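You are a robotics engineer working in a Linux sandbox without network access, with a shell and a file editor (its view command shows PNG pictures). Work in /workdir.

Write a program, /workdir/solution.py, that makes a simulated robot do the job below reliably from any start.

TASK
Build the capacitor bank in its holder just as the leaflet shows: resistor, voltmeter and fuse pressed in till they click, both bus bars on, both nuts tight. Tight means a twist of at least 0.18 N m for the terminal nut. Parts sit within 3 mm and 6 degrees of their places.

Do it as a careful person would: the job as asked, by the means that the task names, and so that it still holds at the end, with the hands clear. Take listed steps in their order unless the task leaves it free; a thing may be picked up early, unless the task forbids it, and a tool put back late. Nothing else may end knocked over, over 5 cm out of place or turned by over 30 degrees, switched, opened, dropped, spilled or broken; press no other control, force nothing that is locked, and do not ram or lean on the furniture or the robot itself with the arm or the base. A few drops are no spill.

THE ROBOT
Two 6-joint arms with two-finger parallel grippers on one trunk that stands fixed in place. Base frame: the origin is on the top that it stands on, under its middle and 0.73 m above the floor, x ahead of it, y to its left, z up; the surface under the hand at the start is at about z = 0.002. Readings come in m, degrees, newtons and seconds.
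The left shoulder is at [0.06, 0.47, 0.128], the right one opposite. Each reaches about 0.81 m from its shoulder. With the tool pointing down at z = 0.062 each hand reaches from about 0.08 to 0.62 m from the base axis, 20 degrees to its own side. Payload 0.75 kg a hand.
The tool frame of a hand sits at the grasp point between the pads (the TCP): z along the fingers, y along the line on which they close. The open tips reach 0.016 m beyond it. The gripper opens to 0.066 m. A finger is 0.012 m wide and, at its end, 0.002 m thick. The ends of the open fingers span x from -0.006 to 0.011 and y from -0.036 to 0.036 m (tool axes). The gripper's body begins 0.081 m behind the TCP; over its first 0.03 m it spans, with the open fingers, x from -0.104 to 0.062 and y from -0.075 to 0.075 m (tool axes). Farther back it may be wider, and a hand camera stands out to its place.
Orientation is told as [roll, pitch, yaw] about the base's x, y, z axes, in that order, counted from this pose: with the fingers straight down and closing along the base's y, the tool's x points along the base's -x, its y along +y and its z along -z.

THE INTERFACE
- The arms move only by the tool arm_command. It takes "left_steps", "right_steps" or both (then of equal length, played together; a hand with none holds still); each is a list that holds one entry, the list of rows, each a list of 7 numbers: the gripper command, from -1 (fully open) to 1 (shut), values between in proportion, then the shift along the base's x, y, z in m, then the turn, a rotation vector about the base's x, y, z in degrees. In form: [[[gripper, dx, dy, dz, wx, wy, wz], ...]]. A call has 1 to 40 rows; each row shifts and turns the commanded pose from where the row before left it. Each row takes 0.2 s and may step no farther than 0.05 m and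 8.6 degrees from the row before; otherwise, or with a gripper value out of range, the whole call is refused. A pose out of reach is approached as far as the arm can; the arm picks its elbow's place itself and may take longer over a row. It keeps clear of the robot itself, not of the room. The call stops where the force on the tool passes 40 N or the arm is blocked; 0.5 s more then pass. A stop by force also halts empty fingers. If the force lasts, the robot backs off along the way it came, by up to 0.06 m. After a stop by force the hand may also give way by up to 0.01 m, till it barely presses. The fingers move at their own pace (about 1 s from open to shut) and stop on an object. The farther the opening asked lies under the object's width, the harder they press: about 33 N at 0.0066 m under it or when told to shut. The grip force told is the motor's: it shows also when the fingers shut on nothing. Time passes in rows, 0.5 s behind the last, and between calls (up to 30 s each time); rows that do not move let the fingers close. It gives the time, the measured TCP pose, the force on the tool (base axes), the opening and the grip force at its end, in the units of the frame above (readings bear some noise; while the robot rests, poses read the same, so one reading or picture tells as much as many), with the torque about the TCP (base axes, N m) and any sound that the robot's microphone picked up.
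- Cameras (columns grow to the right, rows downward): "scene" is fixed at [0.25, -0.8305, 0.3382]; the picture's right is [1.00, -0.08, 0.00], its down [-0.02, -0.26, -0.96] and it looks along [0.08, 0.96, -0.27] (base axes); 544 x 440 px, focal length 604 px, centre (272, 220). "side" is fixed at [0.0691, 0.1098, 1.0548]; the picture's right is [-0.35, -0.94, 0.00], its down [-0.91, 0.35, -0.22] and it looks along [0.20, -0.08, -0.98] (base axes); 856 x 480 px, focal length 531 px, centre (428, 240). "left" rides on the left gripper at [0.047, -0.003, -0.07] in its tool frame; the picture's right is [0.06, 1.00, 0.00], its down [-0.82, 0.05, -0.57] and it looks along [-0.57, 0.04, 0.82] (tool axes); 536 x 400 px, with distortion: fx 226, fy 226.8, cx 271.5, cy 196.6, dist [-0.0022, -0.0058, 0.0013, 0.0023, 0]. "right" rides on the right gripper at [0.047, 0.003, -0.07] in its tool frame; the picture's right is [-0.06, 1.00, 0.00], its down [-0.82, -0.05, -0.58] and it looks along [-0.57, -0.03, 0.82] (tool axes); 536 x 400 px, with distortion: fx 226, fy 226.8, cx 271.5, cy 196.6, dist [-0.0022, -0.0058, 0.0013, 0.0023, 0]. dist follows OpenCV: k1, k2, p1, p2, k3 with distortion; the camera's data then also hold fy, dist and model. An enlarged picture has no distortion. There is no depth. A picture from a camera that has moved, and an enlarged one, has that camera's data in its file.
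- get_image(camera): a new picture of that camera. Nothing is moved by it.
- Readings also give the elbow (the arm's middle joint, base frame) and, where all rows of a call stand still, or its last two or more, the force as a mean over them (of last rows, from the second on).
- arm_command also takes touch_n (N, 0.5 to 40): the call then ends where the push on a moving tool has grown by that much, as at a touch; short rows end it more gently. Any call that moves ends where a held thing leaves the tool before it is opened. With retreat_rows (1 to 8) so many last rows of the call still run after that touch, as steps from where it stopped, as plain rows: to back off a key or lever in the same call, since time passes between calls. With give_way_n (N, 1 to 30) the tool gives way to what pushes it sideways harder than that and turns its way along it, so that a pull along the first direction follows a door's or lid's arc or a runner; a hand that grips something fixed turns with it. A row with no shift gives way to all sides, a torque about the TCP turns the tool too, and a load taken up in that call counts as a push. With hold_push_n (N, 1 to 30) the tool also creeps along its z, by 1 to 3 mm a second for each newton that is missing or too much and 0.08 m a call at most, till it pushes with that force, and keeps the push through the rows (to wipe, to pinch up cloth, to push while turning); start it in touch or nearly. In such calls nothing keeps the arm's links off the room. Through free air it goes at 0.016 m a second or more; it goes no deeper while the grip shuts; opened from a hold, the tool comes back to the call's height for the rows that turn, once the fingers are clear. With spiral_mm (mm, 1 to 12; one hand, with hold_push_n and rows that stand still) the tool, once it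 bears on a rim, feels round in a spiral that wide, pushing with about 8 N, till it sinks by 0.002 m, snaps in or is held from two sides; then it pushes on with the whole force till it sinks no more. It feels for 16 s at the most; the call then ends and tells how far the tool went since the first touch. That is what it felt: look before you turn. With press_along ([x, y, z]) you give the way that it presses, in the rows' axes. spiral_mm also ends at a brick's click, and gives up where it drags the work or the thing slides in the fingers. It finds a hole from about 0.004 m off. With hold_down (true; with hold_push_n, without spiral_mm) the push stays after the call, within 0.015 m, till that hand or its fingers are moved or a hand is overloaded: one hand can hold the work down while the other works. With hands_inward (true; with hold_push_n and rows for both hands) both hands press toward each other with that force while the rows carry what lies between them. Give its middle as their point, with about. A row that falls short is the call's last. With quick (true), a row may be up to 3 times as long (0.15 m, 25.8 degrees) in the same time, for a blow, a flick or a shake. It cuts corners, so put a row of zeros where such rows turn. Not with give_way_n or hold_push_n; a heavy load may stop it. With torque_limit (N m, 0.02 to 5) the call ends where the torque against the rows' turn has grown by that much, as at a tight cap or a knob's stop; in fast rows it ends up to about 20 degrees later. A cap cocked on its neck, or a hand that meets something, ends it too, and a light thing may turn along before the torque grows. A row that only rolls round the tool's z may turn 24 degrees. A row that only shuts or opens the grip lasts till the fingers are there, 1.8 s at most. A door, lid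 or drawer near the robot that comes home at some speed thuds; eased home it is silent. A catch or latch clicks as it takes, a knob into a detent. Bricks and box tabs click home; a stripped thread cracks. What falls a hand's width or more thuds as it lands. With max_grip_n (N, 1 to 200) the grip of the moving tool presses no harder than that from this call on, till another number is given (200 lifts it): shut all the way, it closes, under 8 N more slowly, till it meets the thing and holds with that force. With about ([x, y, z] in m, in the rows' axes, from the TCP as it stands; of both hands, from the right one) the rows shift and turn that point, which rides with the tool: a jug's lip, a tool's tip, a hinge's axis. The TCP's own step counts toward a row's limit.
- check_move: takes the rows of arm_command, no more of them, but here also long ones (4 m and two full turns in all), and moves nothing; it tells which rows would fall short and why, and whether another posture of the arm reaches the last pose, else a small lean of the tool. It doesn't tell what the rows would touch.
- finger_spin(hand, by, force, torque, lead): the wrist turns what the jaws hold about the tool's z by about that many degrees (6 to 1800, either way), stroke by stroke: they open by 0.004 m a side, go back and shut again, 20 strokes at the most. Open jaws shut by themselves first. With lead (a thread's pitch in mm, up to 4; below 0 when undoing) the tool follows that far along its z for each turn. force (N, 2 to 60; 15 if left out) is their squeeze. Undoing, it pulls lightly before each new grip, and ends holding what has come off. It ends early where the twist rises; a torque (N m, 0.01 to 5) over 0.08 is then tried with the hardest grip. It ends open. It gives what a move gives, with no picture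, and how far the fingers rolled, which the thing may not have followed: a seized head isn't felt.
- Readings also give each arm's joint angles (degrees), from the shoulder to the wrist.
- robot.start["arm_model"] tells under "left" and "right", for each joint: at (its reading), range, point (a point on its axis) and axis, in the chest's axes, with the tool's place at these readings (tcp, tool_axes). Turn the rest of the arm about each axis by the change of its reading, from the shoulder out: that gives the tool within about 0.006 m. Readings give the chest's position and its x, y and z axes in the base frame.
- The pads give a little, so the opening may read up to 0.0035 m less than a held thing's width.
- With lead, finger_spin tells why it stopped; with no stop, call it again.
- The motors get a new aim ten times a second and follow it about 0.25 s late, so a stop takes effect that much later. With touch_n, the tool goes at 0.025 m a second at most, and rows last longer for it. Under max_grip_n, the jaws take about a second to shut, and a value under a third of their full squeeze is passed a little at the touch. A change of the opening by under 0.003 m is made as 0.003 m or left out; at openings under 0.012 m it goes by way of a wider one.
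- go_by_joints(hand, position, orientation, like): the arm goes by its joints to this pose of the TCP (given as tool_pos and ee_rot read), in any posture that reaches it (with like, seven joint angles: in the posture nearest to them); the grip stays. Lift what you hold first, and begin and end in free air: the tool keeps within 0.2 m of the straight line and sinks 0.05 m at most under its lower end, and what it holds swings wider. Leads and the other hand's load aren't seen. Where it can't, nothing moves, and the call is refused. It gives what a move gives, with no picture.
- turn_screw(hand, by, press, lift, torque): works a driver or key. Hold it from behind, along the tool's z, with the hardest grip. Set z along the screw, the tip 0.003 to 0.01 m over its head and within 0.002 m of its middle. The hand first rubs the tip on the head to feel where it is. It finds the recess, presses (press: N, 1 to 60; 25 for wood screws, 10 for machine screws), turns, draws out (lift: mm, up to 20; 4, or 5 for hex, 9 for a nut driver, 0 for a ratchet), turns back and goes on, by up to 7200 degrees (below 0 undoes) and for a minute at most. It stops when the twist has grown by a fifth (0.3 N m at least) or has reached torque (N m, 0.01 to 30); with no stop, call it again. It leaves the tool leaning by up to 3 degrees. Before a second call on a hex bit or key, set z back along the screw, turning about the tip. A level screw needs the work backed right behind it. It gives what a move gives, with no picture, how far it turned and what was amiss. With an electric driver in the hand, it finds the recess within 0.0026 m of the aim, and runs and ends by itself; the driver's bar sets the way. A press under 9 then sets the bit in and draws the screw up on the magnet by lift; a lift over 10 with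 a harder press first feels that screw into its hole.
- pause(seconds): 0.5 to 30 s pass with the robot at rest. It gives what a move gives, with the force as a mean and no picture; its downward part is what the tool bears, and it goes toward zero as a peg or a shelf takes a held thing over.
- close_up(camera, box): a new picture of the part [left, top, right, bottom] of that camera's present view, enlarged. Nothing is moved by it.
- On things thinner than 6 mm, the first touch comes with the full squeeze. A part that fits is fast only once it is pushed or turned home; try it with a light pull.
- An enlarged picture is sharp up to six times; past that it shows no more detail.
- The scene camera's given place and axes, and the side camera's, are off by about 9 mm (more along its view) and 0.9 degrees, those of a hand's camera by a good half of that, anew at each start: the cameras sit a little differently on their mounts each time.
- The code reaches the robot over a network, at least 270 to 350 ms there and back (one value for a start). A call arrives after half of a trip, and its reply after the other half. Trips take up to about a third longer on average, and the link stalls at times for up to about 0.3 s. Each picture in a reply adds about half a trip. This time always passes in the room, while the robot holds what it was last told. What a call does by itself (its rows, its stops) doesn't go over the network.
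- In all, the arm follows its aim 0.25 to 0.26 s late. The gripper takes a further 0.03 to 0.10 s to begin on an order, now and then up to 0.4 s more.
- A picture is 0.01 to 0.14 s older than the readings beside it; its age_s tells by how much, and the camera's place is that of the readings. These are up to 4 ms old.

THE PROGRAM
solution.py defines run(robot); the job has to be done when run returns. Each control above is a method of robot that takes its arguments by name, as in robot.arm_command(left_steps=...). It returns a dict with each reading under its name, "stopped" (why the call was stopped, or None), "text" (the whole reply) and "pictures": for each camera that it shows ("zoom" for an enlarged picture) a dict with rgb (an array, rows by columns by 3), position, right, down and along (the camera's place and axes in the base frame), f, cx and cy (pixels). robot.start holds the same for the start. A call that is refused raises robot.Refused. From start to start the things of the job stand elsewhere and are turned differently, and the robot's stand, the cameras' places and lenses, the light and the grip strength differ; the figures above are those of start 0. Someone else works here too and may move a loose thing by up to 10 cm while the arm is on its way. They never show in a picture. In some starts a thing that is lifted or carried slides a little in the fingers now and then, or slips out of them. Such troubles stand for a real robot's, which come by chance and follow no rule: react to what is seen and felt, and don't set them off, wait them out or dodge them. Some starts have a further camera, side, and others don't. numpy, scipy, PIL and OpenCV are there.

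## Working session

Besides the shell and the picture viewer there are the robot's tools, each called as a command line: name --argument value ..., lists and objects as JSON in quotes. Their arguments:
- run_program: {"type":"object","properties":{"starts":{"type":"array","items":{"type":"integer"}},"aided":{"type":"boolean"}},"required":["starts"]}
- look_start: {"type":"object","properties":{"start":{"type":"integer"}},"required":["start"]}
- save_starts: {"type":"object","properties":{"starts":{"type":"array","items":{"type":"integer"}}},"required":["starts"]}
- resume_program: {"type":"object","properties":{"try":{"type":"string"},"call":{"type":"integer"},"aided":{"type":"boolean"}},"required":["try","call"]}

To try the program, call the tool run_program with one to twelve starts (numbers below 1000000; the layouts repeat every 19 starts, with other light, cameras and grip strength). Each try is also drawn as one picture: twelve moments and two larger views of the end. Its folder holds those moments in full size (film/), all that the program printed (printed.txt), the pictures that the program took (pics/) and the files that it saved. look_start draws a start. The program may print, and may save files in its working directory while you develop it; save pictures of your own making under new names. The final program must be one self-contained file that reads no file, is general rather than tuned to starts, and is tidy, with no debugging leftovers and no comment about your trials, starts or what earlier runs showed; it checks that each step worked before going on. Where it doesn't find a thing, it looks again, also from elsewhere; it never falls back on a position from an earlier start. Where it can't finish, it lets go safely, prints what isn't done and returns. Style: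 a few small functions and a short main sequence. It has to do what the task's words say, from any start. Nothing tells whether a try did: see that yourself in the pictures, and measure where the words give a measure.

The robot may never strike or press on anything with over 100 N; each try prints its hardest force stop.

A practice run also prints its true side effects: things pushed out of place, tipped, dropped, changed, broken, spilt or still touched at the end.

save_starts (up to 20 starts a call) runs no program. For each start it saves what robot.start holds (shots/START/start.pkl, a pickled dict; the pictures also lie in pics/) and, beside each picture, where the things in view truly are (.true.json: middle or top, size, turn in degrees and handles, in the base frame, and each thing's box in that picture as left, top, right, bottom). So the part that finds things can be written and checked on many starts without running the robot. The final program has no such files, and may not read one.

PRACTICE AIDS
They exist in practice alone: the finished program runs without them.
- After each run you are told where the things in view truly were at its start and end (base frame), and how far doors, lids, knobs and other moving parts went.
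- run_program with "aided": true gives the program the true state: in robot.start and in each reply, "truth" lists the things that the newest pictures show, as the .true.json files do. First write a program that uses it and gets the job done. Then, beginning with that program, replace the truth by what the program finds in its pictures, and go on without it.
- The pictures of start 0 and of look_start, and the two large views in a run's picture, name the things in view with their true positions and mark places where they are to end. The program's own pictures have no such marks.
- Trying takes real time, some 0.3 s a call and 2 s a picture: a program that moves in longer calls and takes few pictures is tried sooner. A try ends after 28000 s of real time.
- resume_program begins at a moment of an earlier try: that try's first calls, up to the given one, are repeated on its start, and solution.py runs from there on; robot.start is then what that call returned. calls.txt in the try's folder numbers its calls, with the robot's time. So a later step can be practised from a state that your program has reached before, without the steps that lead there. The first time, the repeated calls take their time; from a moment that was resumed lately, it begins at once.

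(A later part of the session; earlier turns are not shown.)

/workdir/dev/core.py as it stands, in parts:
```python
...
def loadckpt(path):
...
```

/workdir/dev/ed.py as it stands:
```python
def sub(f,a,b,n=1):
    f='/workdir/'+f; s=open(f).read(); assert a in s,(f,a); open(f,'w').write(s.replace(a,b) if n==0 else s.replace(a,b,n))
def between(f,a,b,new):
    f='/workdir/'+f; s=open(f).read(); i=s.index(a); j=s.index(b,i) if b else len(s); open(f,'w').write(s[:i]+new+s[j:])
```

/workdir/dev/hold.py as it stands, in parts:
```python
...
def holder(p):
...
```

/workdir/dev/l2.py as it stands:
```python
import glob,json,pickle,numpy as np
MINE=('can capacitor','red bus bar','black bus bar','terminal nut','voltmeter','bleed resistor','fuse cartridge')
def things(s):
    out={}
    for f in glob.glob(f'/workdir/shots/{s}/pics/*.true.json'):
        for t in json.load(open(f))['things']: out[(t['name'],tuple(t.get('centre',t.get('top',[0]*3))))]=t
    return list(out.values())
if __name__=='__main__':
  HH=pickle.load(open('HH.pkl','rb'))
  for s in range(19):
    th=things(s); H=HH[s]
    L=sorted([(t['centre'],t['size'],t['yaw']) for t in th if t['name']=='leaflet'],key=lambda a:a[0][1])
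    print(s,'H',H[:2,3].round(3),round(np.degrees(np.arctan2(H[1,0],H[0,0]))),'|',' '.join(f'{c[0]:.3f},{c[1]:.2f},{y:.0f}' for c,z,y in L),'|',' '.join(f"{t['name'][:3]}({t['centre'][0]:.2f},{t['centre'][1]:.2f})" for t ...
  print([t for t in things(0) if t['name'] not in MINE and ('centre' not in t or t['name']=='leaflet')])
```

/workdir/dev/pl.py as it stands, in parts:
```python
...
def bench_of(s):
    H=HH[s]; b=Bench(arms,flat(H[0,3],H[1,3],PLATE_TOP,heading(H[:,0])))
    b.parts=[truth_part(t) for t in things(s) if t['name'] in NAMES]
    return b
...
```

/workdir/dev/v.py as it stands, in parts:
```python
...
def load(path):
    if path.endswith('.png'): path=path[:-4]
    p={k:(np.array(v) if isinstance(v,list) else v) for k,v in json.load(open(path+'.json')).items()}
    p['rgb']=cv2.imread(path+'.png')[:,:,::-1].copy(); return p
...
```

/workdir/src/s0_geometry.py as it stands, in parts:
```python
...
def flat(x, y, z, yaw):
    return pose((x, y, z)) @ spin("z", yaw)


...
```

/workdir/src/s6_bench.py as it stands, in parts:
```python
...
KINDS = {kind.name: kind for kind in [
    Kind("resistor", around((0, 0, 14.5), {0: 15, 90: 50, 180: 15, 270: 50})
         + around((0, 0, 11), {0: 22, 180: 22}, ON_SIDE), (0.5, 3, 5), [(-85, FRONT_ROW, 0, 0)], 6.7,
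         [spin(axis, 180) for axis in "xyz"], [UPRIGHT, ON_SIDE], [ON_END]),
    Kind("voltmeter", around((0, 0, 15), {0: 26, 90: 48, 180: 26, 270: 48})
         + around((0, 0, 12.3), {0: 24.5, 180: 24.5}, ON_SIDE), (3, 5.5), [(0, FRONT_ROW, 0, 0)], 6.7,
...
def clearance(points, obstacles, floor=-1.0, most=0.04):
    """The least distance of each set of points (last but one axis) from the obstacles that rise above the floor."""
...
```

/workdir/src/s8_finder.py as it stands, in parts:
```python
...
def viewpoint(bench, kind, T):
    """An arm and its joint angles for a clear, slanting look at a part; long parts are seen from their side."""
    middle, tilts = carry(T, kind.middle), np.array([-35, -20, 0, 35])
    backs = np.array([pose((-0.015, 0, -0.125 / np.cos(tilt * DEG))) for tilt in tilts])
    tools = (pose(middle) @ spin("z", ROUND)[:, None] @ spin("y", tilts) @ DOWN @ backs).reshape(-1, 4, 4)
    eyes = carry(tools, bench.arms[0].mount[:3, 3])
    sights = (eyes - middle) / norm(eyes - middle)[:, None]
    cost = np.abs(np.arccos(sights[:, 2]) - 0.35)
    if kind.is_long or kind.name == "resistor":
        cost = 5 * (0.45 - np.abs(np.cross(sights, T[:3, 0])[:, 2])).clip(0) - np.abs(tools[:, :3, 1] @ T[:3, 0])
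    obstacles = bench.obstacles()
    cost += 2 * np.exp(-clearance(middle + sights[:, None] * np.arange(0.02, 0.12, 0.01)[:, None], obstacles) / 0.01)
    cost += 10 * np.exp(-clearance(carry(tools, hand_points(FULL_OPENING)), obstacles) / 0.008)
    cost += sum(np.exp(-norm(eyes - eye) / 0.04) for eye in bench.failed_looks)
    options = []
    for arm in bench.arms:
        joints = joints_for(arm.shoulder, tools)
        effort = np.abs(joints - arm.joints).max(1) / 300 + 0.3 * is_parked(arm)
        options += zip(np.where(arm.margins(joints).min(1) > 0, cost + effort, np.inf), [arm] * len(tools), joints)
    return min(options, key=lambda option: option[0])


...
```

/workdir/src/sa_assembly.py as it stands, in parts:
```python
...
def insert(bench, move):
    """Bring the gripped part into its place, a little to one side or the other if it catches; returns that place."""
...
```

```bash
cd /workdir; grep -vE 'trim miss|opening|roll' runs/025_start111/log.txt | cut -c1-220 | head -150
```

```text
[ 42  110.6] CHECKPOINT find call 42
[ 55  135.8] GLIMPSES black bar (0.25,0.22) (0.25,0.22) (0.25,0.22)
[ 58  150.9]   likest [0.428, 0.398]
[ 58  150.9]   fit examine black bar share 0.86 moved [ 0.7  0.9  0.5  1.3 -0.   0.8] at [251.3 217.    1.5]
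[ 58  150.9]   likest [0.41, 0.382, 0.334, 0.333, 0.23, 0.194]
[ 58  150.9]   fit examine black bar share 0.86 moved [0.1 1.5 0.1 1.3 0.  0. ] at [251.2 217.    1.6]
[ 58  150.9]   fit examine black bar share 0.82 moved [-0.1 -1.6  0.  -1.2  0.  -0. ] at [251.3 217.    1.5]
[ 58  150.9]   fit examine black bar share 0.66 moved [ 1.5  1.2  0.5  0.9 -0.1 -0. ] at [229.8 167.5   2. ]
[ 58  150.9]   fit examine black bar share 0.65 moved [-1.5 -1.2  0.7 -1.2  0.2 -0.1] at [229.7 167.5   2.3]
[ 58  150.9]   fit examine black bar share 0.63 moved [-0.1 -1.4  0.3 -1.2  0.2 -0.1] at [272.4 266.7   1.8]
[ 58  150.9]   fit examine black bar share 0.61 moved [ 0.1  1.3  0.4  1.2 -0.2 -0.1] at [272.4 266.7   1.8]
[ 58  150.9] EXAMINE black bar [251.8 218.   14.1] -> [250.9 217.1  15.1] -113 [-0.  0.  1.] (array([251., 212.,  16.]), [(66.0, 0)])
[ 58  150.9] GLIMPSES red bar (0.10,-0.10) (0.35,-0.26) (0.09,-0.04) (0.44,-0.26) (0.45,-0.26)
[ 60  164.7]   likest [0.86, 0.705]
[ 60  164.7]   fit examine red bar share 0.93 moved [ 0.2 -0.6 -2.5  2.1 -0.4 -0.5] at [ 97.3 -95.9  -1.5]
[ 60  164.7]   likest [0.908, 0.775, 0.629, 0.52, 0.517, 0.502]
[ 60  164.7]   fit examine red bar share 0.93 moved [ 0.1 -0.2 -0.5  2.2 -0.6  0.1] at [ 97.1 -96.   -2.1]
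[ 60  164.7]   fit examine red bar share 0.82 moved [-0.1 -0.   0.1 -3.2  0.2 -0.1] at [ 97.4 -96.   -1.4]
[ 60  164.7]   fit examine red bar share 0.74 moved [-0.4  1.2 -2.6 -2.3  1.1  0.3] at [ 82.8 -44.3  -4.5]
[ 60  164.7]   fit examine red bar share 0.60 moved [ 1.7 -1.4 -3.   2.1 -0.9  0.3] at [ 109.9 -150.2   -4.2]
[ 60  164.7]   fit examine red bar share 0.59 moved [-1.6  1.5 -3.1 -2.   1.2  0.3] at [ 109.8 -150.1   -4.2]
[ 60  164.7]   fit examine red bar share 0.64 moved [ 1.1 -1.8 -2.8  1.9  0.9 -0.5] at [ 83.2 -46.3  -4.7]
[ 60  164.7] EXAMINE red bar [101.6 -97.9  13.2] -> [ 96.6 -96.   11.4] -75 [0. 0. 1.] (array([  98., -100.,   14.]), [(104.0, 0)])
[ 60  164.7] GLIMPSES can (0.41,0.31) (0.41,0.31) (0.46,0.43) (0.41,0.31) (0.41,0.31) (0.41,0.31) (0.22,0.38) (0.22,0.38) (0.08,0.14)
[ 62  175.4]   likest [0.821, 0.696, 0.614, 0.582, 0.542, 0.518]
[ 62  175.4]   fit examine can share 0.96 moved [-0.9  0.9  1.3  0.4  0.2 -3.3] at [412.7 307.7   2.3]
[ 62  175.4]   likest [0.855, 0.738, 0.71, 0.619, 0.61, 0.562]
[ 62  175.4]   fit examine can share 0.96 moved [-0.1  0.   0.4  0.3  0.3 -0.9] at [412.7 307.7   2.6]
[ 62  175.4] EXAMINE can [415.6 310.5  36. ] -> [415.5 309.2  37.9] 116 [-0.  0.  1.] (array([416., 304.,  37.]), [(115.0, 0)])
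[ 64  178.7]   likest [0.761, 0.704, 0.648, 0.629, 0.622, 0.597]
[ 64  178.7]   fit examine can share 0.95 moved [ 0.1  0.8 -3.1 -0.3 -0.5 -0.3] at [457.9 429.8  -2.1]
[ 64  178.7]   likest [0.755, 0.733, 0.686, 0.677, 0.657, 0.646]
[ 64  178.7]   fit examine can share 0.95 moved [-0.   0.1 -0.1 -0.3 -0.6 -0.1] at [457.9 429.8  -2.2]
[ 64  178.7] EXAMINE can [454.  429.9  36.1] -> [455.1 430.2  33. ] -90 [ 0. -0.  1.] (array([456., 424.,  35.]), [(-91.0, 0)])
[ 65  183.1]       TRUTH launcher base [260. 680.  38.] -90.0 0
[ 66  183.1]   likest [0.719, 0.644, 0.602, 0.594, 0.59, 0.574]
[ 66  183.1]   fit examine can share 0.96 moved [ 0.   0.4  0.3 -0.   0.9  5.2] at [219.1 375.5   1.3]
[ 66  183.1]   likest [0.752, 0.677, 0.648, 0.605, 0.574, 0.567]
[ 66  183.1]   fit examine can share 0.96 moved [ 0.   0.1 -0.   0.   0.9 -0.3] at [219.  375.5   1.3]
[ 66  183.1] EXAMINE can [220.3 377.5  36.2] -> [222.  376.3  36.5] 95 [-0.  0.  1.] (array([222., 372.,  37.]), [(95.0, 0)])
[ 68  187.8]   likest [0.8, 0.717, 0.698, 0.672, 0.669, 0.667]
[ 68  187.8]   fit examine can share 0.94 moved [-0.3 -0.5 -0.6 -0.1  0.1  0.6] at [ 79.3 136.2   0.4]
[ 68  187.8]   likest [0.805, 0.766, 0.76, 0.712, 0.709, 0.708]
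[ 68  187.8]   fit examine can share 0.94 moved [-0.  -0.  -0.1 -0.1  0.1  0.3] at [ 79.3 136.2   0.3]
[ 68  187.8] EXAMINE can [ 80.2 133.9  36.3] -> [ 80.1 133.4  35.6] 16 [-0. -0.  1.] (array([ 80., 129.,  35.]), [(15.0, 0)])
[ 68  187.8] GLIMPSES resistor (0.17,0.05) (0.16,0.07) (0.18,0.06)
[ 70  196.8]   likest [0.895, 0.879, 0.833, 0.832, 0.779, 0.762]
[ 70  196.8]   fit examine resistor share 1.00 moved [ 0.7 -2.8 -2.3 -0.5 -0.5 -0.5] at [169.1  49.8   5.8]
[ 70  196.8]   likest [0.864, 0.848, 0.838, 0.838]
[ 70  196.8]   fit examine resistor share 1.00 moved [ 0.  -0.1 -0.1 -0.5 -0.  -0.5] at [169.2  49.7   5.7]
[ 70  196.8] EXAMINE resistor [165.   62.3   5.4] -> [163.8  59.3   5.8] -151 [-0.  1.  0.] (array([163.,  57.,   8.]), [(-152.0, 90)])
[ 70  196.8] GLIMPSES voltmeter (0.44,0.02) (0.44,0.02) (0.32,-0.17) (0.42,-0.24) (0.45,0.02)
[ 72  207.1]   likest [0.882, 0.665, 0.644, 0.628, 0.546, 0.532]
[ 72  207.1]   fit examine voltmeter share 0.82 moved [ 0.6  1.   2.5  0.4  0.9 -0.4] at [441.9  15.4   3.5]
[ 72  207.1]   likest [0.871, 0.56]
[ 72  207.1]   fit examine voltmeter share 0.82 moved [ 0.   0.   0.1  0.4  0.9 -0. ] at [441.9  15.4   3.6]
[ 72  207.1] EXAMINE voltmeter [443.7  16.   14.4] -> [442.1  15.4  15.9] 30 [-0.  0.  1.] (array([442.,  10.,  14.]), [(29.0, 0)])
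[ 72  207.1] GLIMPSES fuse (0.58,-0.25) (0.57,-0.25) (0.58,-0.25) (0.58,-0.25) (0.57,-0.25) (0.34,-0.31) (0.33,-0.31) (0.31,-0.18) (0.30,-0.15)
[ 74  219.4]       TRUTH yellow stator coil [ 405. -385.   13.] 60.0 0
[ 75  219.4]   likest [0.843, 0.728, 0.727, 0.724, 0.723, 0.722]
[ 75  219.4]   fit examine fuse share 0.22 moved [ 0.3  1.   0.1 -0.1  0.1  0.1] at [ 341.3 -306.8    1.1]
[ 75  219.4]   likest [0.812, 0.626]
[ 75  219.4]   fit examine fuse share 0.30 moved [-0.2  1.1  0.4 -0.4 -0.5  0. ] at [ 340.4 -306.4    1.5]
[ 75  219.4] EXAMINE fuse [ 343.7 -310.    16.1] -> NO
[ 77  222.9]   likest [0.839, 0.717, 0.716, 0.711, 0.699, 0.694]
[ 77  222.9]   fit examine fuse share 0.29 moved [-0.2  1.4  0.5 -0.5  0.2  0. ] at [ 335.  -306.3    1.5]
[ 77  222.9]   likest [0.791, 0.59]
[ 77  222.9]   fit examine fuse share 0.23 moved [-0.4  0.6  0.5  0.1  0.  -0. ] at [ 334.3 -306.6    2. ]
[ 77  222.9] EXAMINE fuse [ 327.3 -309.3   16.1] -> NO
[ 79  226.6]   likest [0.495, 0.493, 0.488, 0.483, 0.476, 0.474]
[ 79  226.6]   fit examine fuse share 0.31 moved [-3.8 -0.4 -7.7  0.1  0.6  0. ] at [ 319.  -182.2    9.6]
[ 79  226.6]   likest [0.202, 0.134]
[ 79  226.6]   fit examine fuse share 0.31 moved [-0.9 -0.1 -0.8  0.1  0.5  0. ] at [ 319.2 -182.1    9.5]
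[ 79  226.6] EXAMINE fuse [ 304.5 -167.9   11.5] -> NO
[ 81  232.9]   likest [0.66, 0.656, 0.656, 0.653, 0.651, 0.651]
[ 81  232.9]   fit examine fuse share 0.19 moved [ 0.4 -0.6 -0.9  0.6 -0.4  0. ] at [ 302.5 -140.8    9.4]
[ 81  232.9]   likest [0.582, 0.512]
[ 81  232.9]   fit examine fuse share 0.18 moved [ 0.7 -0.6 -0.6  0.6 -0.4  0. ] at [ 302.5 -140.9    8.8]
[ 81  232.9] EXAMINE fuse [ 296.9 -151.1   15.9] -> NO
[ 81  232.9] GLIMPSES nut (0.30,-0.16) (0.31,-0.16) (0.42,-0.23) (0.42,-0.22) (0.42,-0.22) (0.34,-0.31) (0.34,-0.31) (0.33,-0.31) (0.31,-0.16) (0.59,-0.06)
[ 83  238.7]   likest [0.331]
[ 83  238.7]   fit examine nut share 0.90 moved [-0.7 -0.1  2.4  0.2 -0.8  0.2] at [ 304.1 -159.8    3.5]
[ 83  238.7]   likest [0.325]
[ 83  238.7]   fit examine nut share 0.89 moved [ 0.7 -0.   0.1  0.2 -0.7  0.2] at [ 304.1 -159.8    3.6]
[ 83  238.7] EXAMINE nut [ 304.  -161.8    9.8] -> [ 303.9 -159.8   12.6] 0 [0. 0. 1.] (array([ 302., -164.,   11.]), [(-32.0, 0)])
[ 85  244.1]   likest [0.806]
[ 85  244.1]   fit examine nut share 0.99 moved [ 0.6 -1.2  3.   1.1  0.1 -0.1] at [ 416.6 -225.2    4. ]
[ 85  244.1]   likest [0.821]
[ 85  244.1]   fit examine nut share 0.98 moved [ 0.  -0.1  0.2  1.1  0.1 -0. ] at [ 416.7 -225.3    4.2]
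[ 85  244.1] EXAMINE nut [ 416.1 -227.6    9.8] -> [ 416.7 -225.5   13.2] 0 [-0.  0.  1.] (array([ 412., -229.,   11.]), [(65.0, 0)])
[103  281.2] GLIMPSES fuse (0.58,-0.25) (0.58,-0.25) (0.58,-0.25) (0.58,-0.25) (0.36,-0.31) (0.34,-0.30) (0.34,-0.30) (0.46,-0.25)
[105  287.3]   likest [0.835, 0.739, 0.738, 0.729, 0.728, 0.726]
[105  287.3]   fit examine fuse share 0.33 moved [ 0.6  1.   0.7 -0.7 -0.3  0. ] at [ 347.4 -308.6    1.7]
[105  287.3]   likest [0.813, 0.623]
[105  287.3]   fit examine fuse share 0.33 moved [0.9 0.9 0.9 0.1 0.5 0.1] at [ 348.3 -308.6    2.6]
[105  287.3] EXAMINE fuse [ 342.3 -310.8   10.2] -> NO
[107  293.8]   likest [0.28, 0.277, 0.272, 0.268, 0.261, 0.255]
[107  293.8]   fit examine fuse share 0.22 moved [ 3.8  0.5 -8.7  0.6 14.5 -0.1] at [ 411.4 -249.    10.5]
[107  293.8]   likest [-0.224, -0.276]
[107  293.8]   fit examine fuse share 0.24 moved [-2.  -0.2  4.2  0.  -0.3  0. ] at [ 439.7 -250.4   10.3]
[107  293.8] EXAMINE fuse [ 440.7 -249.2    9. ] -> NO
[133  352.7] GLIMPSES fuse (0.58,-0.25) (0.58,-0.25) (0.58,-0.25) (0.58,-0.25) (0.36,-0.30) (0.33,-0.33) (0.46,-0.25)
[135  360.8]   likest [0.814, 0.72, 0.718, 0.708, 0.697, 0.696]
[135  360.8]   fit examine fuse share 0.30 moved [-0.7  0.3  0.9  0.2 -0.3 -0.1] at [ 331.3 -312.2    1.9]
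[135  360.8]   likest [0.784, 0.604]
[135  360.8]   fit examine fuse share 0.30 moved [-0.9  0.3  0.7 -0.7  0.  -0. ] at [ 331.2 -311.5    2.6]
[135  360.8] EXAMINE fuse [ 341.7 -307.6    9.7] -> NO
[137  365.4]   likest [0.476, 0.435, 0.429, 0.426, 0.423, 0.408]
[137  365.4]   fit examine fuse share 0.25 moved [-13.    0.5  -7.6  -0.1  16.8   0. ] at [ 421.  -264.4   10.5]
[137  365.4]   likest [0.535, 0.5]
[137  365.4]   fit examine fuse share 0.23 moved [-0.9  0.2 -0.4  0.2  0.1  0. ] at [ 420.1 -264.5   10.7]
[137  365.4] EXAMINE fuse [ 441.6 -247.7    9. ] -> NO
[137  365.4] MISSING ['fuse']
[137  365.4] CHECKPOINT resistor call 137
[137  365.4] MOVE resistor cost 9.1 left lean -19>-20 width 22 from [163.8  59.3   5.8] to [140.5  94.5   8.6] place None
[140  383.6]   fit look_at resistor share 1.00 moved [-0.2  0.6  2.4  0.1 -0.6  0.2] at [168.2  51.8   6.3]
[141  386.0]       TRUTH bleed resistor [91. 61.  8.] -153.0 90
[142  386.0]   fit look_at resistor share 0.00 moved [0. 0. 0. 0. 0. 0.] at [168.2  51.8   6.3]
[142  386.0] CHECKPOINT find call 142
[146  398.0] GLIMPSES resistor (0.08,0.07) (0.08,0.07) (0.10,0.06)
[148  402.2]   likest [0.929, 0.912, 0.838, 0.834, 0.834, 0.83]
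[148  402.2]   fit examine resistor share 1.00 moved [ 1.2 -4.   1.6 -0.9 -2.8  0.4] at [94.1 57.6  4.6]
[148  402.2]   likest [0.937, 0.937, 0.913, 0.912]
[148  402.2]   fit examine resistor share 1.00 moved [ 0.1 -0.1  0.  -1.  -0.2  0.1] at [94.  57.6  4.5]
[148  402.2] EXAMINE resistor [89.8 65.1  6.4] -> [89.  67.4  4.7] -153 [0. 1. 0.] (array([90., 61.,  8.]), [(-153.0, 90)])
[148  402.2] GLIMPSES fuse (0.46,-0.25) (0.46,-0.25)
[151  413.0]   likest [0.303, 0.287, 0.273, 0.25, 0.243, 0.241]
[151  413.0]   fit examine fuse share 0.11 moved [ 12.5   0.2  10.    0.  -19.8   0. ] at [ 458.6 -266.3   10.2]
[151  413.0]   likest [0.342, 0.338]
[151  413.0]   fit examine fuse share 0.20 moved [ -4.1  -0.  -10.6  -0.7   9.8   0. ] at [ 415.8 -268.9   10.2]
[151  413.0] EXAMINE fuse [ 445.3 -246.9    8.8] -> NO
[165  442.7] GLIMPSES fuse (0.58,-0.25) (0.58,-0.25) (0.57,-0.25) (0.58,-0.25) (0.58,-0.25) (0.34,-0.31)
[167  448.8]   likest [0.774, 0.756, 0.753, 0.738, 0.737, 0.737]
[167  448.8]   fit examine fuse share 0.28 moved [-0.6  2.7 -1.  -0.3 -1.  -0.1] at [ 336.1 -298.5    0. ]
[167  448.8]   likest [0.7, 0.431]
[167  448.8]   fit examine fuse share 0.29 moved [-0.7  1.4  0.6 -0.6  0.8 -0. ] at [ 336.2 -297.8    0.6]
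[167  448.8] EXAMINE fuse [ 343.5 -310.1   16.3] -> NO
[185  486.9] GLIMPSES fuse (0.58,-0.25) (0.58,-0.25) (0.58,-0.25) (0.58,-0.25) (0.36,-0.30) (0.34,-0.30) (0.34,-0.31) (0.34,-0.26)
[187  492.9]   likest [0.75, 0.748, 0.747, 0.741, 0.74, 0.728]
[187  492.9]   fit examine fuse share 0.24 moved [ 0.2  1.2 -0.1 -0.2  0.7 -0. ] at [ 357.3 -324.8   11.2]
[187  492.9]   likest [0.704, 0.46]
[187  492.9]   fit examine fuse share 0.24 moved [ 0.6  1.  -0.  -0.2  0.4 -0. ] at [ 356.6 -324.3   12.2]
[187  492.9] EXAMINE fuse [ 342.7 -309.5   10. ] -> NO
[189  499.1]   likest [0.524, 0.518, 0.474, 0.474, 0.47, 0.453]
[189  499.1]   fit examine fuse share 0.20 moved [-0.   0.1  0.5 -0.1 -0.3 -0. ] at [ 360.  -265.1   10.1]
[189  499.1]   likest [0.47, 0.46]
[189  499.1]   fit examine fuse share 0.20 moved [-0.3  0.2  0.5 -0.  -0.1 -0. ] at [ 360.  -265.1   10.3]
[189  499.1] EXAMINE fuse [ 352.4 -261.9   10. ] -> NO
[215  559.2] GLIMPSES fuse (0.57,-0.25) (0.58,-0.25) (0.58,-0.25) (0.58,-0.25) (0.31,-0.32) (0.34,-0.33) (0.44,-0.25) (0.28,-0.27)
[217  565.9]   likest [0.76, 0.713, 0.711, 0.711, 0.71, 0.71]
```

```bash
cd /workdir; for s in runs/025_start*; do echo $s; grep -E 'INTO|TROUBLE|MISSING|END|\* ' $s/log.txt | grep -v 'Sound\|snap\|torque against' | cut -c1-200; done | head -150
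```

```text
runs/025_start110
[103  291.1] MISSING []
[317  670.1] INTO can [-0.4 -0.5  1.9  0.2 -0.6 -0.3] foot 2.1 (array([ 369., -121.,   45.]), [(-90.0, 0)])
[347  725.2] INTO can [ 0.4 -0.2  0.1 -0.5 -0.1 -0.5] foot 0.4 (array([369.,  41.,  45.]), [(-90.0, 0)])
[349  733.4] TROUBLE Lost('the can is not where it was') hand [228.8 128.7 126.7] opening 0.056 truth (array([290., 171.,  37.]), [(25.0, 0)])
[355  750.5] MISSING []
[389  813.7] INTO can [ 0.1 -0.1  1.2  0.7  0.3  0.1] foot 1.6 (array([369., -13.,  45.]), [(-90.0, 0)])
[422  869.0] INTO can [-0.4 -0.5  1.8  0.3 -0.4  1.4] foot 2.0 (array([369., -67.,  45.]), [(-88.0, 0)])
[481  965.0] INTO black bar [ 0.8 -0.3  0.5 -1.4  0.3  0.1] foot 1.4 (array([362., -13.,  87.]), [(90.0, 0)])
[514 1025.3] INTO red bar [ 1.1  0.3  0.8  1.7  0.4 -0.4] foot 1.8 (array([382., -66.,  87.]), [(-90.0, 0)])
[583 1212.7]    * arm_command stopped in row 14 (right hand): the torque grew by the amount asked; the commanded pose is now the measured one stopped in row 14 (right hand): the torque grew by the amo
[608 1256.2] INTO nut [-0.1  0.3 -2.7  0.  -0.2  5.3] foot -2.7 (array([ 382., -175.,   85.]), [(-5.0, 0)])
[705 1500.6]    * arm_command stopped in row 14 (left hand): the torque grew by the amount asked; the commanded pose is now the measured one stopped in row 14 (left hand): the torque grew by the amoun
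[727 1536.3] INTO nut [ 1.1  0.1 -2.  -0.2 -0.   0.3] foot -2.0 (array([362.,  95.,  85.]), [(108.0, 0)])
[728 1541.5] END cpu 116 rss 754
runs/025_start111
[137  365.4] MISSING ['fuse']
[142  386.0] TROUBLE Lost('the resistor is not where it was') hand [182.9  69.5  58.8] opening 0.0378 truth (array([90., 61.,  8.]), [(-153.0, 90)])
[221  581.5] MISSING ['fuse']
[424  996.3] MISSING ['fuse']
[500 1178.3] MISSING ['fuse']
[501 1183.9] END cpu 137 rss 784
runs/025_start112
[ 81  224.9] MISSING []
[314  648.0] INTO can [-0.3 -0.2  1.2 -0.2  0.1  0.5] foot 1.3 (array([369.,  87.,  45.]), [(-89.0, 0)])
[347  700.5] INTO can [-0.   0.8  0.9  0.5  0.4 -0.3] foot 1.2 (array([369., 141.,  45.]), [(-90.0, 0)])
[401  780.5] INTO can [-0.4  0.3  1.2  0.  -0.1  0.6] foot 1.3 (array([369.,  33.,  45.]), [(-89.0, 0)])
[437  841.3] INTO can [-0.2 -0.5  1.3 -0.3 -0.1  0.5] foot 1.5 (array([369., -21.,  45.]), [(-89.0, 0)])
[469  893.1] INTO black bar [ 0.2  0.1  0.2 -1.9 -0.2  0.1] foot 0.8 (array([362.,  87.,  87.]), [(90.0, 0)])
[472  903.6] TROUBLE Lost('the red bar is not where it was') hand [ 275.1 -138.9  126.8] opening 0.0276 truth (array([ 234., -172.,   16.]), [(-78.0, 0)])
[478  920.8] MISSING []
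[514  981.1] INTO red bar [ 0.9  0.1  0.3 -2.4  0.1 -0.4] foot 0.9 (array([383.,  34.,  87.]), [(-90.0, 0)])
[578 1142.3]    * arm_command stopped in row 11 (right hand): the torque grew by the amount asked; the commanded pose is now the measured one stopped in row 11 (right hand): the torque grew by the amo
[595 1167.6] INTO nut [ 0.  -0.5 -1.5 -0.6  0.6 -0.1] foot -1.2 (array([382., -75.,  85.]), [(-50.0, 0)])
[693 1404.1]    * arm_command stopped in row 13 (left hand): the torque grew by the amount asked; the commanded pose is now the measured one stopped in row 13 (left hand): the torque grew by the amoun
[717 1443.7] INTO nut [-0.2 -0.1  0.6  0.4  0.2  0.1] foot 0.7 (array([362., 195.,  85.]), [(66.0, 0)])
[718 1448.9] END cpu 113 rss 737
runs/025_start113
[ 98  261.4] MISSING []
[324  662.8] INTO can [ 0.3 -0.3  0.   0.2 -0.3 -0.9] foot 0.2 (array([368.,  41.,  45.]), [(-91.0, 0)])
[357  719.9] INTO can [-0.7 -0.   1.3  0.8 -0.1  0.1] foot 1.6 (array([369., -12.,  45.]), [(-90.0, 0)])
[388  775.8] INTO can [-0.1 -0.1  1.4  0.4 -0.5  0.2] foot 1.7 (array([369., -67.,  45.]), [(-89.0, 0)])
[450  882.5] INTO can [-0.8 -0.7  0.5 -0.7  0.4 -0.1] foot 1.0 (array([ 369., -121.,   45.]), [(-90.0, 0)])
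[482  934.9] INTO black bar [ 1.3  0.7  0.8 -1.   0.1  0.4] foot 1.2 (array([363., -14.,  87.]), [(90.0, 0)])
[514  994.2] INTO red bar [ 1.4 -0.4  0.2  1.6  0.2  0.2] foot 0.8 (array([382., -66.,  87.]), [(-90.0, 0)])
[589 1191.0]    * arm_command stopped in row 14 (right hand): the torque grew by the amount asked; the commanded pose is now the measured one stopped in row 14 (right hand): the torque grew by the amo
[612 1229.7] INTO nut [ 0.7  0.8 -2.1  0.5 -0.3  0.3] foot -1.9 (array([ 382., -175.,   85.]), [(-97.0, 0)])
[712 1470.5]    * arm_command stopped in row 12 (left hand): the torque grew by the amount asked; the commanded pose is now the measured one stopped in row 12 (left hand): the torque grew by the amoun
[738 1514.7] INTO nut [ 0.2 -0.9  1.9  1.1  0.   0.1] foot 2.1 (array([362.,  95.,  85.]), [(104.0, 0)])
[739 1520.2] END cpu 124 rss 757
runs/025_start114
[105  281.8] MISSING []
[311  662.4] INTO can [-1.1 -0.1  0.6 -0.   0.6 -0.1] foot 0.8 (array([368.,  41.,  45.]), [(-91.0, 0)])
[348  719.5] INTO can [-0.6 -0.1  0.2 -0.2  0.5  0.3] foot 0.5 (array([369., -13.,  45.]), [(-89.0, 0)])
[384  778.9] INTO can [-0.3  0.3  1.1 -0.3 -0.   0.4] foot 1.2 (array([369., -67.,  45.]), [(-90.0, 0)])
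[444  889.4] INTO can [-0.7 -1.2  0.3 -0.7  0.2  0.2] foot 0.7 (array([ 369., -120.,   45.]), [(-90.0, 0)])
[504  999.2] INTO black bar [-0.2  0.8 -0.7 -2.3  0.1  0.1] foot -0.2 (array([363., -13.,  87.]), [(90.0, 0)])
[536 1056.4] INTO red bar [ 0.8 -0.8  0.6  2.1  0.4 -0. ] foot 1.6 (array([383., -66.,  87.]), [(-90.0, 0)])
[608 1244.2]    * arm_command stopped in row 14 (right hand): the torque grew by the amount asked; the commanded pose is now the measured one stopped in row 14 (right hand): the torque grew by the amo
[633 1287.6] INTO nut [-0.2  0.1  0.6  0.1  1.3 -0.1] foot 0.9 (array([ 382., -175.,   85.]), [(36.0, 0)])
[726 1526.0]    * arm_command stopped in row 13 (left hand): the torque grew by the amount asked; the commanded pose is now the measured one stopped in row 13 (left hand): the torque grew by the amoun
[746 1559.5] INTO nut [ 0.2  0.3 -1.7  0.3  1.  -0.1] foot -1.5 (array([362.,  95.,  85.]), [(-56.0, 0)])
[747 1564.7] END cpu 118 rss 769
runs/025_start115
[ 81  220.5] MISSING []
[312  617.8] INTO can [ 0.4 -1.2  0.7 -1.1 -0.4  0.8] foot 1.3 (array([368.,  41.,  45.]), [(-89.0, 0)])
[347  673.3] INTO can [-0.6 -0.4  0.4 -0.8  0.4  0.3] foot 0.9 (array([ 369., -121.,   45.]), [(-90.0, 0)])
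[380  727.9] INTO can [ 0.3 -0.8  1.8  0.1  0.1  0.6] foot 1.9 (array([369., -13.,  45.]), [(-89.0, 0)])
[446  839.3] INTO can [ 0.1 -0.3  0.8 -0.2 -0.1  0.2] foot 1.0 (array([369., -67.,  45.]), [(-90.0, 0)])
[476  890.0] INTO black bar [ 1.3  0.7 -0.6 -2.2  0.1 -0. ] foot -0.1 (array([363., -14.,  87.]), [(90.0, 0)])
[534  991.5] INTO red bar [ 0.7 -1.2  0.5  1.3  0.1 -0. ] foot 0.9 (array([383., -66.,  87.]), [(-90.0, 0)])
[604 1158.9]    * arm_command stopped in row 14 (right hand): the torque grew by the amount asked; the commanded pose is now the measured one stopped in row 14 (right hand): the torque grew by the amo
[627 1195.2] INTO nut [-0.1 -0.8 -2.1 -0.6  0.6  0. ] foot -1.9 (array([ 382., -175.,   85.]), [(-95.0, 0)])
[726 1436.0]    * arm_command stopped in row 14 (left hand): the torque grew by the amount asked; the commanded pose is now the measured one stopped in row 14 (left hand): the torque grew by the amoun
[755 1482.7] INTO nut [ 0.2 -0.2 -1.1  0.5 -0.7  0.2] foot -0.9 (array([362.,  95.,  85.]), [(47.0, 0)])
[756 1487.2] END cpu 123 rss 788
runs/025_start116
[ 81  217.0] MISSING []
[287  584.2] INTO can [ 0.1 -0.9  0.8 -0.7 -0.2  2.2] foot 1.2 (array([369.,  91.,  45.]), [(-87.0, 0)])
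[323  643.4] INTO can [ 0.5 -0.5  0.9 -0.9 -0.3  2. ] foot 1.4 (array([369.,  37.,  45.]), [(-88.0, 0)])
[359  698.0] INTO can [-0.4 -0.3  1.2 -0.1 -0.   0.1] foot 1.3 (array([369., -17.,  45.]), [(-90.0, 0)])
[418  797.8] INTO can [-0.6 -0.7  0.9 -0.6  0.1  0.8] foot 1.2 (array([369., -71.,  45.]), [(-89.0, 0)])
[452  853.0] INTO black bar [ 0.5  0.2 -0.  -1.8 -0.1 -0.1] foot 0.5 (array([362.,  37.,  87.]), [(90.0, 0)])
[502  933.4] INTO red bar [ 1.1 -0.9  0.5  1.8  0.4 -0.3] foot 1.5 (array([383., -16.,  87.]), [(-90.0, 0)])
[578 1121.1]    * arm_command stopped in row 14 (right hand): the torque grew by the amount asked; the commanded pose is now the measured one stopped in row 14 (right hand): the torque grew by the amo
[610 1175.2] INTO nut [-0.1 -0.4 -1.7 -1.   0.9 -0.3] foot -1.3 (array([ 382., -125.,   85.]), [(46.0, 0)])
[713 1406.3]    * arm_command stopped in row 15 (left hand): the torque grew by the amount asked; the commanded pose is now the measured one stopped in row 15 (left hand): the torque grew by the amoun
[738 1448.7] INTO nut [-0.3 -0.3  0.6  1.   0.8 -4.8] foot 0.9 (array([362., 145.,  85.]), [(-156.0, 0)])
[739 1453.8] END cpu 111 rss 798
runs/025_start117
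[ 79  220.5] MISSING []
[276  580.5] TROUBLE Lost('the can is not where it was') hand [378.9 207.8 124.9] opening 0.056 truth (array([411., 287.,  37.]), [(103.0, 0)])
[282  592.7] MISSING []
[332  675.2] INTO can [ 0.2  0.3  0.5  0.   0.2 -0.2] foot 0.6 (array([369.,  41.,  45.]), [(-90.0, 0)])
[367  740.5] INTO can [-0.   0.1  0.7 -0.2  0.   0.2] foot 0.9 (array([ 369., -121.,   45.]), [(-90.0, 0)])
[420  828.2] INTO can [ 0.3 -0.   1.1  0.3 -0.5  0.1] foot 1.4 (array([369., -13.,  45.]), [(-89.0, 0)])
[480  931.8] INTO can [ 0.4 -1.4  0.8 -0.6 -0.5 -0.5] foot 1.2 (array([368., -67.,  45.]), [(-90.0, 0)])
[519  997.7] INTO black bar [-0.5  0.4 -0.3 -1.6 -0.4 -0.4] foot 0.8 (array([362., -13.,  87.]), [(90.0, 0)])
[550 1054.8] INTO red bar [ 1.3 -1.1  0.5  1.6  0.3 -0.4] foot 1.3 (array([383., -66.,  87.]), [(-90.0, 0)])
[626 1243.8]    * arm_command stopped in row 14 (right hand): the torque grew by the amount asked; the commanded pose is now the measured one stopped in row 14 (right hand): the torque grew by the amo
[654 1290.0] INTO nut [ 0.4 -0.  -1.2 -0.3 -0.1 -0.1] foot -1.1 (array([ 382., -175.,   85.]), [(-148.0, 0)])
[755 1512.2]    * arm_command stopped in row 14 (left hand): the torque grew by the amount asked; the commanded pose is now the measured one stopped in row 14 (left hand): the torque grew by the amoun
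[783 1560.1] INTO nut [-0.3 -0.1 -0.7 -0.2 -0.8 -0. ] foot -0.5 (array([362.,  95.,  85.]), [(36.0, 0)])
[784 1564.6] END cpu 152 rss 767
runs/025_start118
[ 76  201.4] MISSING []
[307  614.9] INTO can [ 0.7  0.6  0.6  0.1 -0.2 -0.6] foot 0.7 (array([ 369., -113.,   45.]), [(-90.0, 0)])
[343  694.1] INTO can [-0.4 -0.3  1.3  0.4 -0.5 -0.4] foot 1.6 (array([369., -59.,  45.]), [(-90.0, 0)])
[404  817.4] INTO can [-0.2 -0.7  2.   0.2 -0.3 -0.3] foot 2.2 (array([ 369., -221.,   45.]), [(-90.0, 0)])
[464  923.9] INTO can [-0.3 -0.9  1.6  0.5 -0.2 -0.3] foot 1.9 (array([ 369., -167.,   45.]), [(-90.0, 0)])
[497  979.1] INTO black bar [-0.8  0.9 -0.6 -1.8 -0.2 -0.2] foot -0.0 (array([ 363., -112.,   87.]), [(90.0, 0)])
[528 1033.6] INTO red bar [ 0.1 -0.9  0.4  2.3  0.4 -0.2] foot 1.6 (array([ 383., -167.,   87.]), [(-90.0, 0)])
[592 1210.3]    * arm_command stopped in row 13 (right hand): the torque grew by the amount asked; the commanded pose is now the measured one stopped in row 13 (right hand): the torque grew by the amo
[616 1249.4] INTO nut [ 0.2  0.6 -2.3  1.5 -1.3 -0.2] foot -1.6 (array([ 382., -275.,   85.]), [(-64.0, 0)])
[692 1427.9]    * arm_command stopped in row 19 (right hand): the torque grew by the amount asked; the commanded pose is now the measured one stopped in row 19 (right hand): the torque grew by the amo
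[712 1459.5] INTO nut [-0.4 -0.3  1.5  0.1 -0.4  0.1] foot 1.5 (array([362.,  -5.,  85.]), [(-129.0, 0)])
[713 1467.8] END cpu 159 rss 788
runs/025_start119
[ 79  214.5] MISSING []
[244  521.5] TROUBLE Lost('the fuse is not where it was') hand [252.4  41.   84.2] opening 0.0327 truth (array([184.,  62.,   9.]), [(74.0, 90)])
[251  541.4] MISSING []
[338  704.3] INTO can [ 0.6 -0.5  0.5 -0.7 -0.5  0.2] foot 1.0 (array([369.,  91.,  45.]), [(-90.0, 0)])
[371  753.9] INTO can [-0.1 -0.2  0.5 -0.5  0.1  0.4] foot 0.8 (array([369.,  37.,  45.]), [(-89.0, 0)])
[441  853.9] INTO can [-0.2  0.1  1.  -0.1 -0.1  0.3] foot 1.1 (array([369., -71.,  45.]), [(-90.0, 0)])
[473  908.0] INTO can [ 0.1 -0.9  1.8  0.   0.1  0.3] foot 1.9 (array([369., -17.,  45.]), [(-90.0, 0)])
[551 1019.0] INTO black bar [ 1.5  0.1 -0.4 -1.5  0.3  0.5] foot 0.5 (array([362.,  36.,  87.]), [(90.0, 0)])
[584 1076.6] INTO red bar [ 0.8 -1.   0.6 -0.3 -0.1  0.1] foot 0.9 (array([383., -16.,  87.]), [(-90.0, 0)])
[656 1263.3]    * arm_command stopped in row 12 (right hand): the torque grew by the amount asked; the commanded pose is now the measured one stopped in row 12 (right hand): the torque grew by the amo
[676 1294.8] INTO nut [-0.8  0.4 -0.3  0.   1.2 -0.1] foot -0.0 (array([ 382., -125.,   85.]), [(-153.0, 0)])
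[779 1535.4]    * arm_command stopped in row 14 (left hand): the torque grew by the amount asked; the commanded pose is now the measured one stopped in row 14 (left hand): the torque grew by the amoun
[797 1561.6] INTO nut [ 0.4  0.5 -0.1 -0.7  0.1  0.2] foot 0.0 (array([362., 145.,  85.]), [(32.0, 0)])
[798 1566.7] END cpu 123 rss 781
```

```bash
cd /workdir; cat dev/pl.py; cat dev/truthpose.py; ls shots | head -50 | tr '\n' ' '; python3 - <<'E'
import json,glob
for s in range(19):
    for f in sorted(glob.glob(f'/workdir/shots/{s}/pics/*scene*.true.json'))[:1]:
        d=json.load(open(f)); d=d if isinstance(d,list) else d.get('things',d)
        print(s,[(t['centre'],t['size'],t['yaw']) for t in d if t['name']=='leaflet' or 'holder' in t['name']])
E
```

```text
import os,time
os.environ['SRC']='s[0-9]_*.py'
import core
from core import *
exec(open('/workdir/dev/truthpose.py').read())
from l2 import things
HH=pickle.load(open('/workdir/dev/HH.pkl','rb'))
def A(n,y):
    a=Arm.__new__(Arm); a.name=n; a.shoulder=np.array([.06,y,.128]); a.offsets=np.zeros(6); return a
arms=[A('left',.47),A('right',-.47)]
def bench_of(s):
    H=HH[s]; b=Bench(arms,flat(H[0,3],H[1,3],PLATE_TOP,heading(H[:,0])))
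    b.parts=[truth_part(t) for t in things(s) if t['name'] in NAMES]
    return b
def lean(T): return round(np.degrees(np.arccos(min(1,-T[2,2])))*(1 if T[2,0]<0 else -1))
if __name__=='__main__':
  for s in map(int,sys.argv[1:]):
    b=bench_of(s); out=[]; t0=time.time(); n=0
    for name,kind in KINDS.items():
        for _ in kind.places:
            ps=[p for p in b.parts if p.kind is kind and p.place is None]
            if not ps: out.append(name+' MISSING'); continue
            m=min((plan(b,p) for p in ps),key=lambda m:m.cost); n+=len(ps); p=m.part; txt=f'{name[:3]} {m.cost:.1f}:'
            for k in range(5):
                if not np.isfinite(m.cost): break
                c=clearance(carry(p.pose@m.grasp,hand_points(approach_opening(m.width))),b.obstacles(p),p.bottom)
                txt+=f' {m.arm.name[0].upper()}{"w" if kind.is_long and m.width>.02 else ""}{lean(p.pose@m.grasp)}>{lean(m.goal@m.grasp)}'+(f'(c{c*1000:.0f})' if c<.008 else '')
                p.pose,p.place=m.goal,m.place
                if m.place is not None: break
                m=plan(b,p); n+=1
            out.append(txt)
    print(s,f'{(time.time()-t0)/n:.1f}s',' | '.join(out),flush=True)
NAMES={'can capacitor':'can','red bus bar':'red bar','black bus bar':'black bar','terminal nut':'nut','voltmeter':'voltmeter','bleed resistor':'resistor','fuse cartridge':'fuse'}
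def truth_part(t):
    kind=KINDS[NAMES[t['name']]]; yaw=t['yaw']; R=np.eye(4)
    if 'bar' in kind.name: yaw+=180
    if t.get('tilt',0)>60:
        R=spin('x',90)
        if kind.name=='fuse': yaw+=90
    T=spin('z',yaw)@R
    T[:3,3]=np.array(t['centre'])-carry(T,kind.middle)
    return Part(kind,T)
0 1 10 11 12 13 14 15 16 17 18 19 2 20 21 22 23 24 25 26 27 28 29 3 30 31 32 33 34 35 36 37 38 4 5 6 7 8 9 0 [([0.624, -0.011, 0.133], [0.42, 0.193, 0.265], -88.0)]
1 [([0.493, 0.6, 0.133], [0.42, 0.193, 0.265], -90.0)]
2 [([0.625, 0.009, 0.133], [0.42, 0.193, 0.265], -91.0)]
3 []
4 [([0.494, 0.5, 0.133], [0.42, 0.193, 0.265], -90.0)]
5 [([0.616, -0.07, 0.133], [0.42, 0.193, 0.265], -92.0)]
6 [([0.622, -0.022, 0.133], [0.42, 0.193, 0.265], -92.0)]
7 [([0.619, 0.06, 0.133], [0.42, 0.193, 0.265], -90.0)]
8 [([0.625, 0.067, 0.133], [0.42, 0.193, 0.265], -89.0)]
9 [([0.624, -0.042, 0.133], [0.42, 0.193, 0.265], -91.0)]
10 [([0.622, 0.091, 0.133], [0.42, 0.193, 0.265], -92.0)]
11 [([0.623, 0.017, 0.133], [0.42, 0.193, 0.265], -89.0)]
12 []
13 [([0.624, 0.038, 0.133], [0.42, 0.193, 0.265], -91.0)]
14 [([0.628, 0.076, 0.133], [0.42, 0.193, 0.265], -92.0)]
15 [([0.627, -0.025, 0.133], [0.42, 0.193, 0.265], -90.0)]
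16 [([0.619, 0.045, 0.133], [0.42, 0.193, 0.265], -89.0)]
17 [([0.619, 0.021, 0.133], [0.42, 0.193, 0.265], -90.0)]
18 [([0.611, -0.041, 0.133], [0.42, 0.193, 0.265], -89.0)]
```

```bash
cd /workdir; python3 - <<'E'
import sys; sys.path.insert(0,'dev')
from ed import *
sub('src/s8_finder.py','''    cost += 2 * np.exp(-clearance(middle + sights[:, None] * np.arange(0.02, 0.12, 0.01)[:, None], obstacles) / 0.01)
''','''    sight_lines = middle + sights[:, None] * np.arange(0.02, 0.12, 0.01)[:, None]
    cost += 2 * np.exp(-clearance(sight_lines, obstacles).clip(-0.005) / 0.01)
''')
E
cat > dev/vp.py <<'E'
from pl import *
ck=loadckpt('/workdir/runs/025_start111/ckpt/137.pkl')
for s in range(19):
    b=bench_of(s); ps=b.parts; b.arms=ck.arms; out=[]
    for p in ps:
        b.parts=[q for q in ps if q.kind.size.max()>p.kind.size.max()]
        c=viewpoint(b,p.kind,p.pose)[0]
        if c>2: out.append(f'{p.kind.name} {p.middle*1000} {c:.1f}')
    print(s,out)
b=bench_of(0); b.arms=ck.arms; b.parts=[]; k=KINDS['fuse']; print(b.holder[1,3])
for x in np.arange(.62,0,-.03):
    print(f'{x:.2f}',' '.join('%4.1f'%min(99,viewpoint(b,k,flat(x,y,0,0))[0]) for y in np.arange(.5,-.55,-.05)))
E
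cd dev; OMP_NUM_THREADS=1 python3 vp.py
```

```text
0 []
1 []
2 ['can [559. 282.  35.] 3.8']
3 []
4 []
5 []
6 []
7 []
8 []
9 []
10 []
11 []
12 []
13 []
14 []
15 ['can [557. 294.  35.] 3.5']
16 ['fuse [ 558. -251.    9.] 3.6']
17 []
18 []
-0.029895155130290774
0.62 99.0 99.0 23.0  6.0  4.4  4.2  4.2  4.2  4.2  4.2  3.9  3.6  3.6  3.7  3.7  3.7  3.7  3.7  3.7  3.9  3.9
0.59 99.0 26.0  4.9  4.1  4.1  4.1  4.1  4.1  4.1  3.6  3.6  3.6  3.6  3.6  3.6  3.6  3.6  3.6  3.6  3.7  3.7
0.56 99.0  8.6  4.3  4.0  4.0  4.0  4.0  4.0  3.6  3.6  3.6  3.6  3.6  3.6  3.6  3.6  3.6  3.6  3.6  3.6  3.6
0.53 19.0  6.6  2.6  1.6  1.4  1.3  1.3  1.3  1.1  1.0  1.0  1.0  1.0  1.0  1.1  1.1  1.1  1.1  1.1  3.5  3.5
0.50  4.8  4.5  2.6  0.8  0.8  0.7  0.7  0.4  0.4  0.4  0.4  0.4  0.4  0.4  0.4  0.4  0.4  0.4  0.7  3.4  3.4
0.47  4.4  4.1  2.5  0.7  0.7  0.7  0.7  0.4  0.4  0.4  0.4  0.4  0.3  0.3  0.3  0.3  0.3  0.3  0.8  3.4  3.4
0.44  4.3  4.0  2.5  0.7  0.7  0.7  0.4  0.4  0.4  0.4  0.4  0.4  0.3  0.3  0.3  0.3  0.3  0.3  0.8  3.5  3.5
0.41  4.1  2.0  1.7  0.7  0.7  0.7  0.5  0.4  0.5  0.8  0.6  0.5  0.5  0.4  0.3  0.3  0.3  0.3  0.8  3.5  3.5
0.38  4.0  0.8  0.8  0.7  0.7  0.7  0.4  0.6  1.1  1.1  1.0  1.0  1.0  0.9  0.4  0.3  0.4  0.4  0.8  3.5  3.5
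0.35  3.9  0.7  0.6  0.7  0.7  0.7  0.4  0.5  1.4  1.1  1.0  1.0  1.0  0.6  0.4  0.4  0.4  0.4  0.8  3.5  3.5
0.32  3.9  0.7  0.6  0.7  0.7  0.7  0.7  0.7  0.6  0.7  0.7  0.7  0.6  0.5  0.4  0.4  0.4  0.4  0.8  3.5  3.5
0.29  3.9  0.7  0.6  0.6  0.7  0.6  0.7  0.5  0.6  0.7  0.7  0.7  0.7  0.5  0.5  0.4  0.4  0.4  0.8  3.6  3.6
0.26  3.9  0.7  0.6  0.6  0.6  0.6  0.6  0.7  0.6  0.5  0.5  0.4  0.4  0.5  0.4  0.4  0.4  0.5  0.8  3.6  3.6
0.23  3.9  0.7  0.6  0.6  0.6  0.6  0.6  0.6  0.5  0.4  0.4  0.4  0.4  0.4  0.4  0.4  0.5  0.5  0.9  3.7  3.7
0.20  3.9  0.7  0.6  0.6  0.6  0.6  0.6  0.6  0.5  0.4  0.4  0.4  0.4  0.4  0.4  0.4  0.5  0.5  0.9  2.2  2.1
0.17  4.0  0.7  0.6  0.6  0.6  0.6  0.6  0.6  0.5  0.4  0.4  0.4  0.4  0.4  0.4  0.4  0.5  0.5  0.6  0.8  0.8
0.14  4.6  3.6  0.8  0.6  0.6  0.6  0.6  0.7  0.5  0.4  0.4  0.4  0.4  0.4  0.4  0.5  0.5  0.5  0.9  3.6  2.8
0.11  5.0  3.9  2.7  0.6  0.6  0.6  0.7  0.7  0.5  0.7  0.7  0.5  0.4  0.4  0.4  0.5  0.5  0.7  2.7  3.9  3.9
0.08  5.0  4.6  3.9  0.7  0.6  0.7  0.7  0.7  0.7  0.7  0.7  0.7  0.5  0.4  0.4  0.5  0.5  0.7  3.9  4.6  4.2
0.05  5.2 13.0  4.0  0.7  0.6  0.7  0.7  0.7  0.7  0.8  1.5  0.8  0.7  0.5  0.5  0.5  0.5  0.8  4.0 13.0  4.7
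0.02  8.4 67.4  4.1  0.7  0.7  0.7  0.7  0.7  0.7  1.7  4.0  1.3  0.7  0.7  0.7  0.5  0.7  0.8  4.1 67.4  5.0
```

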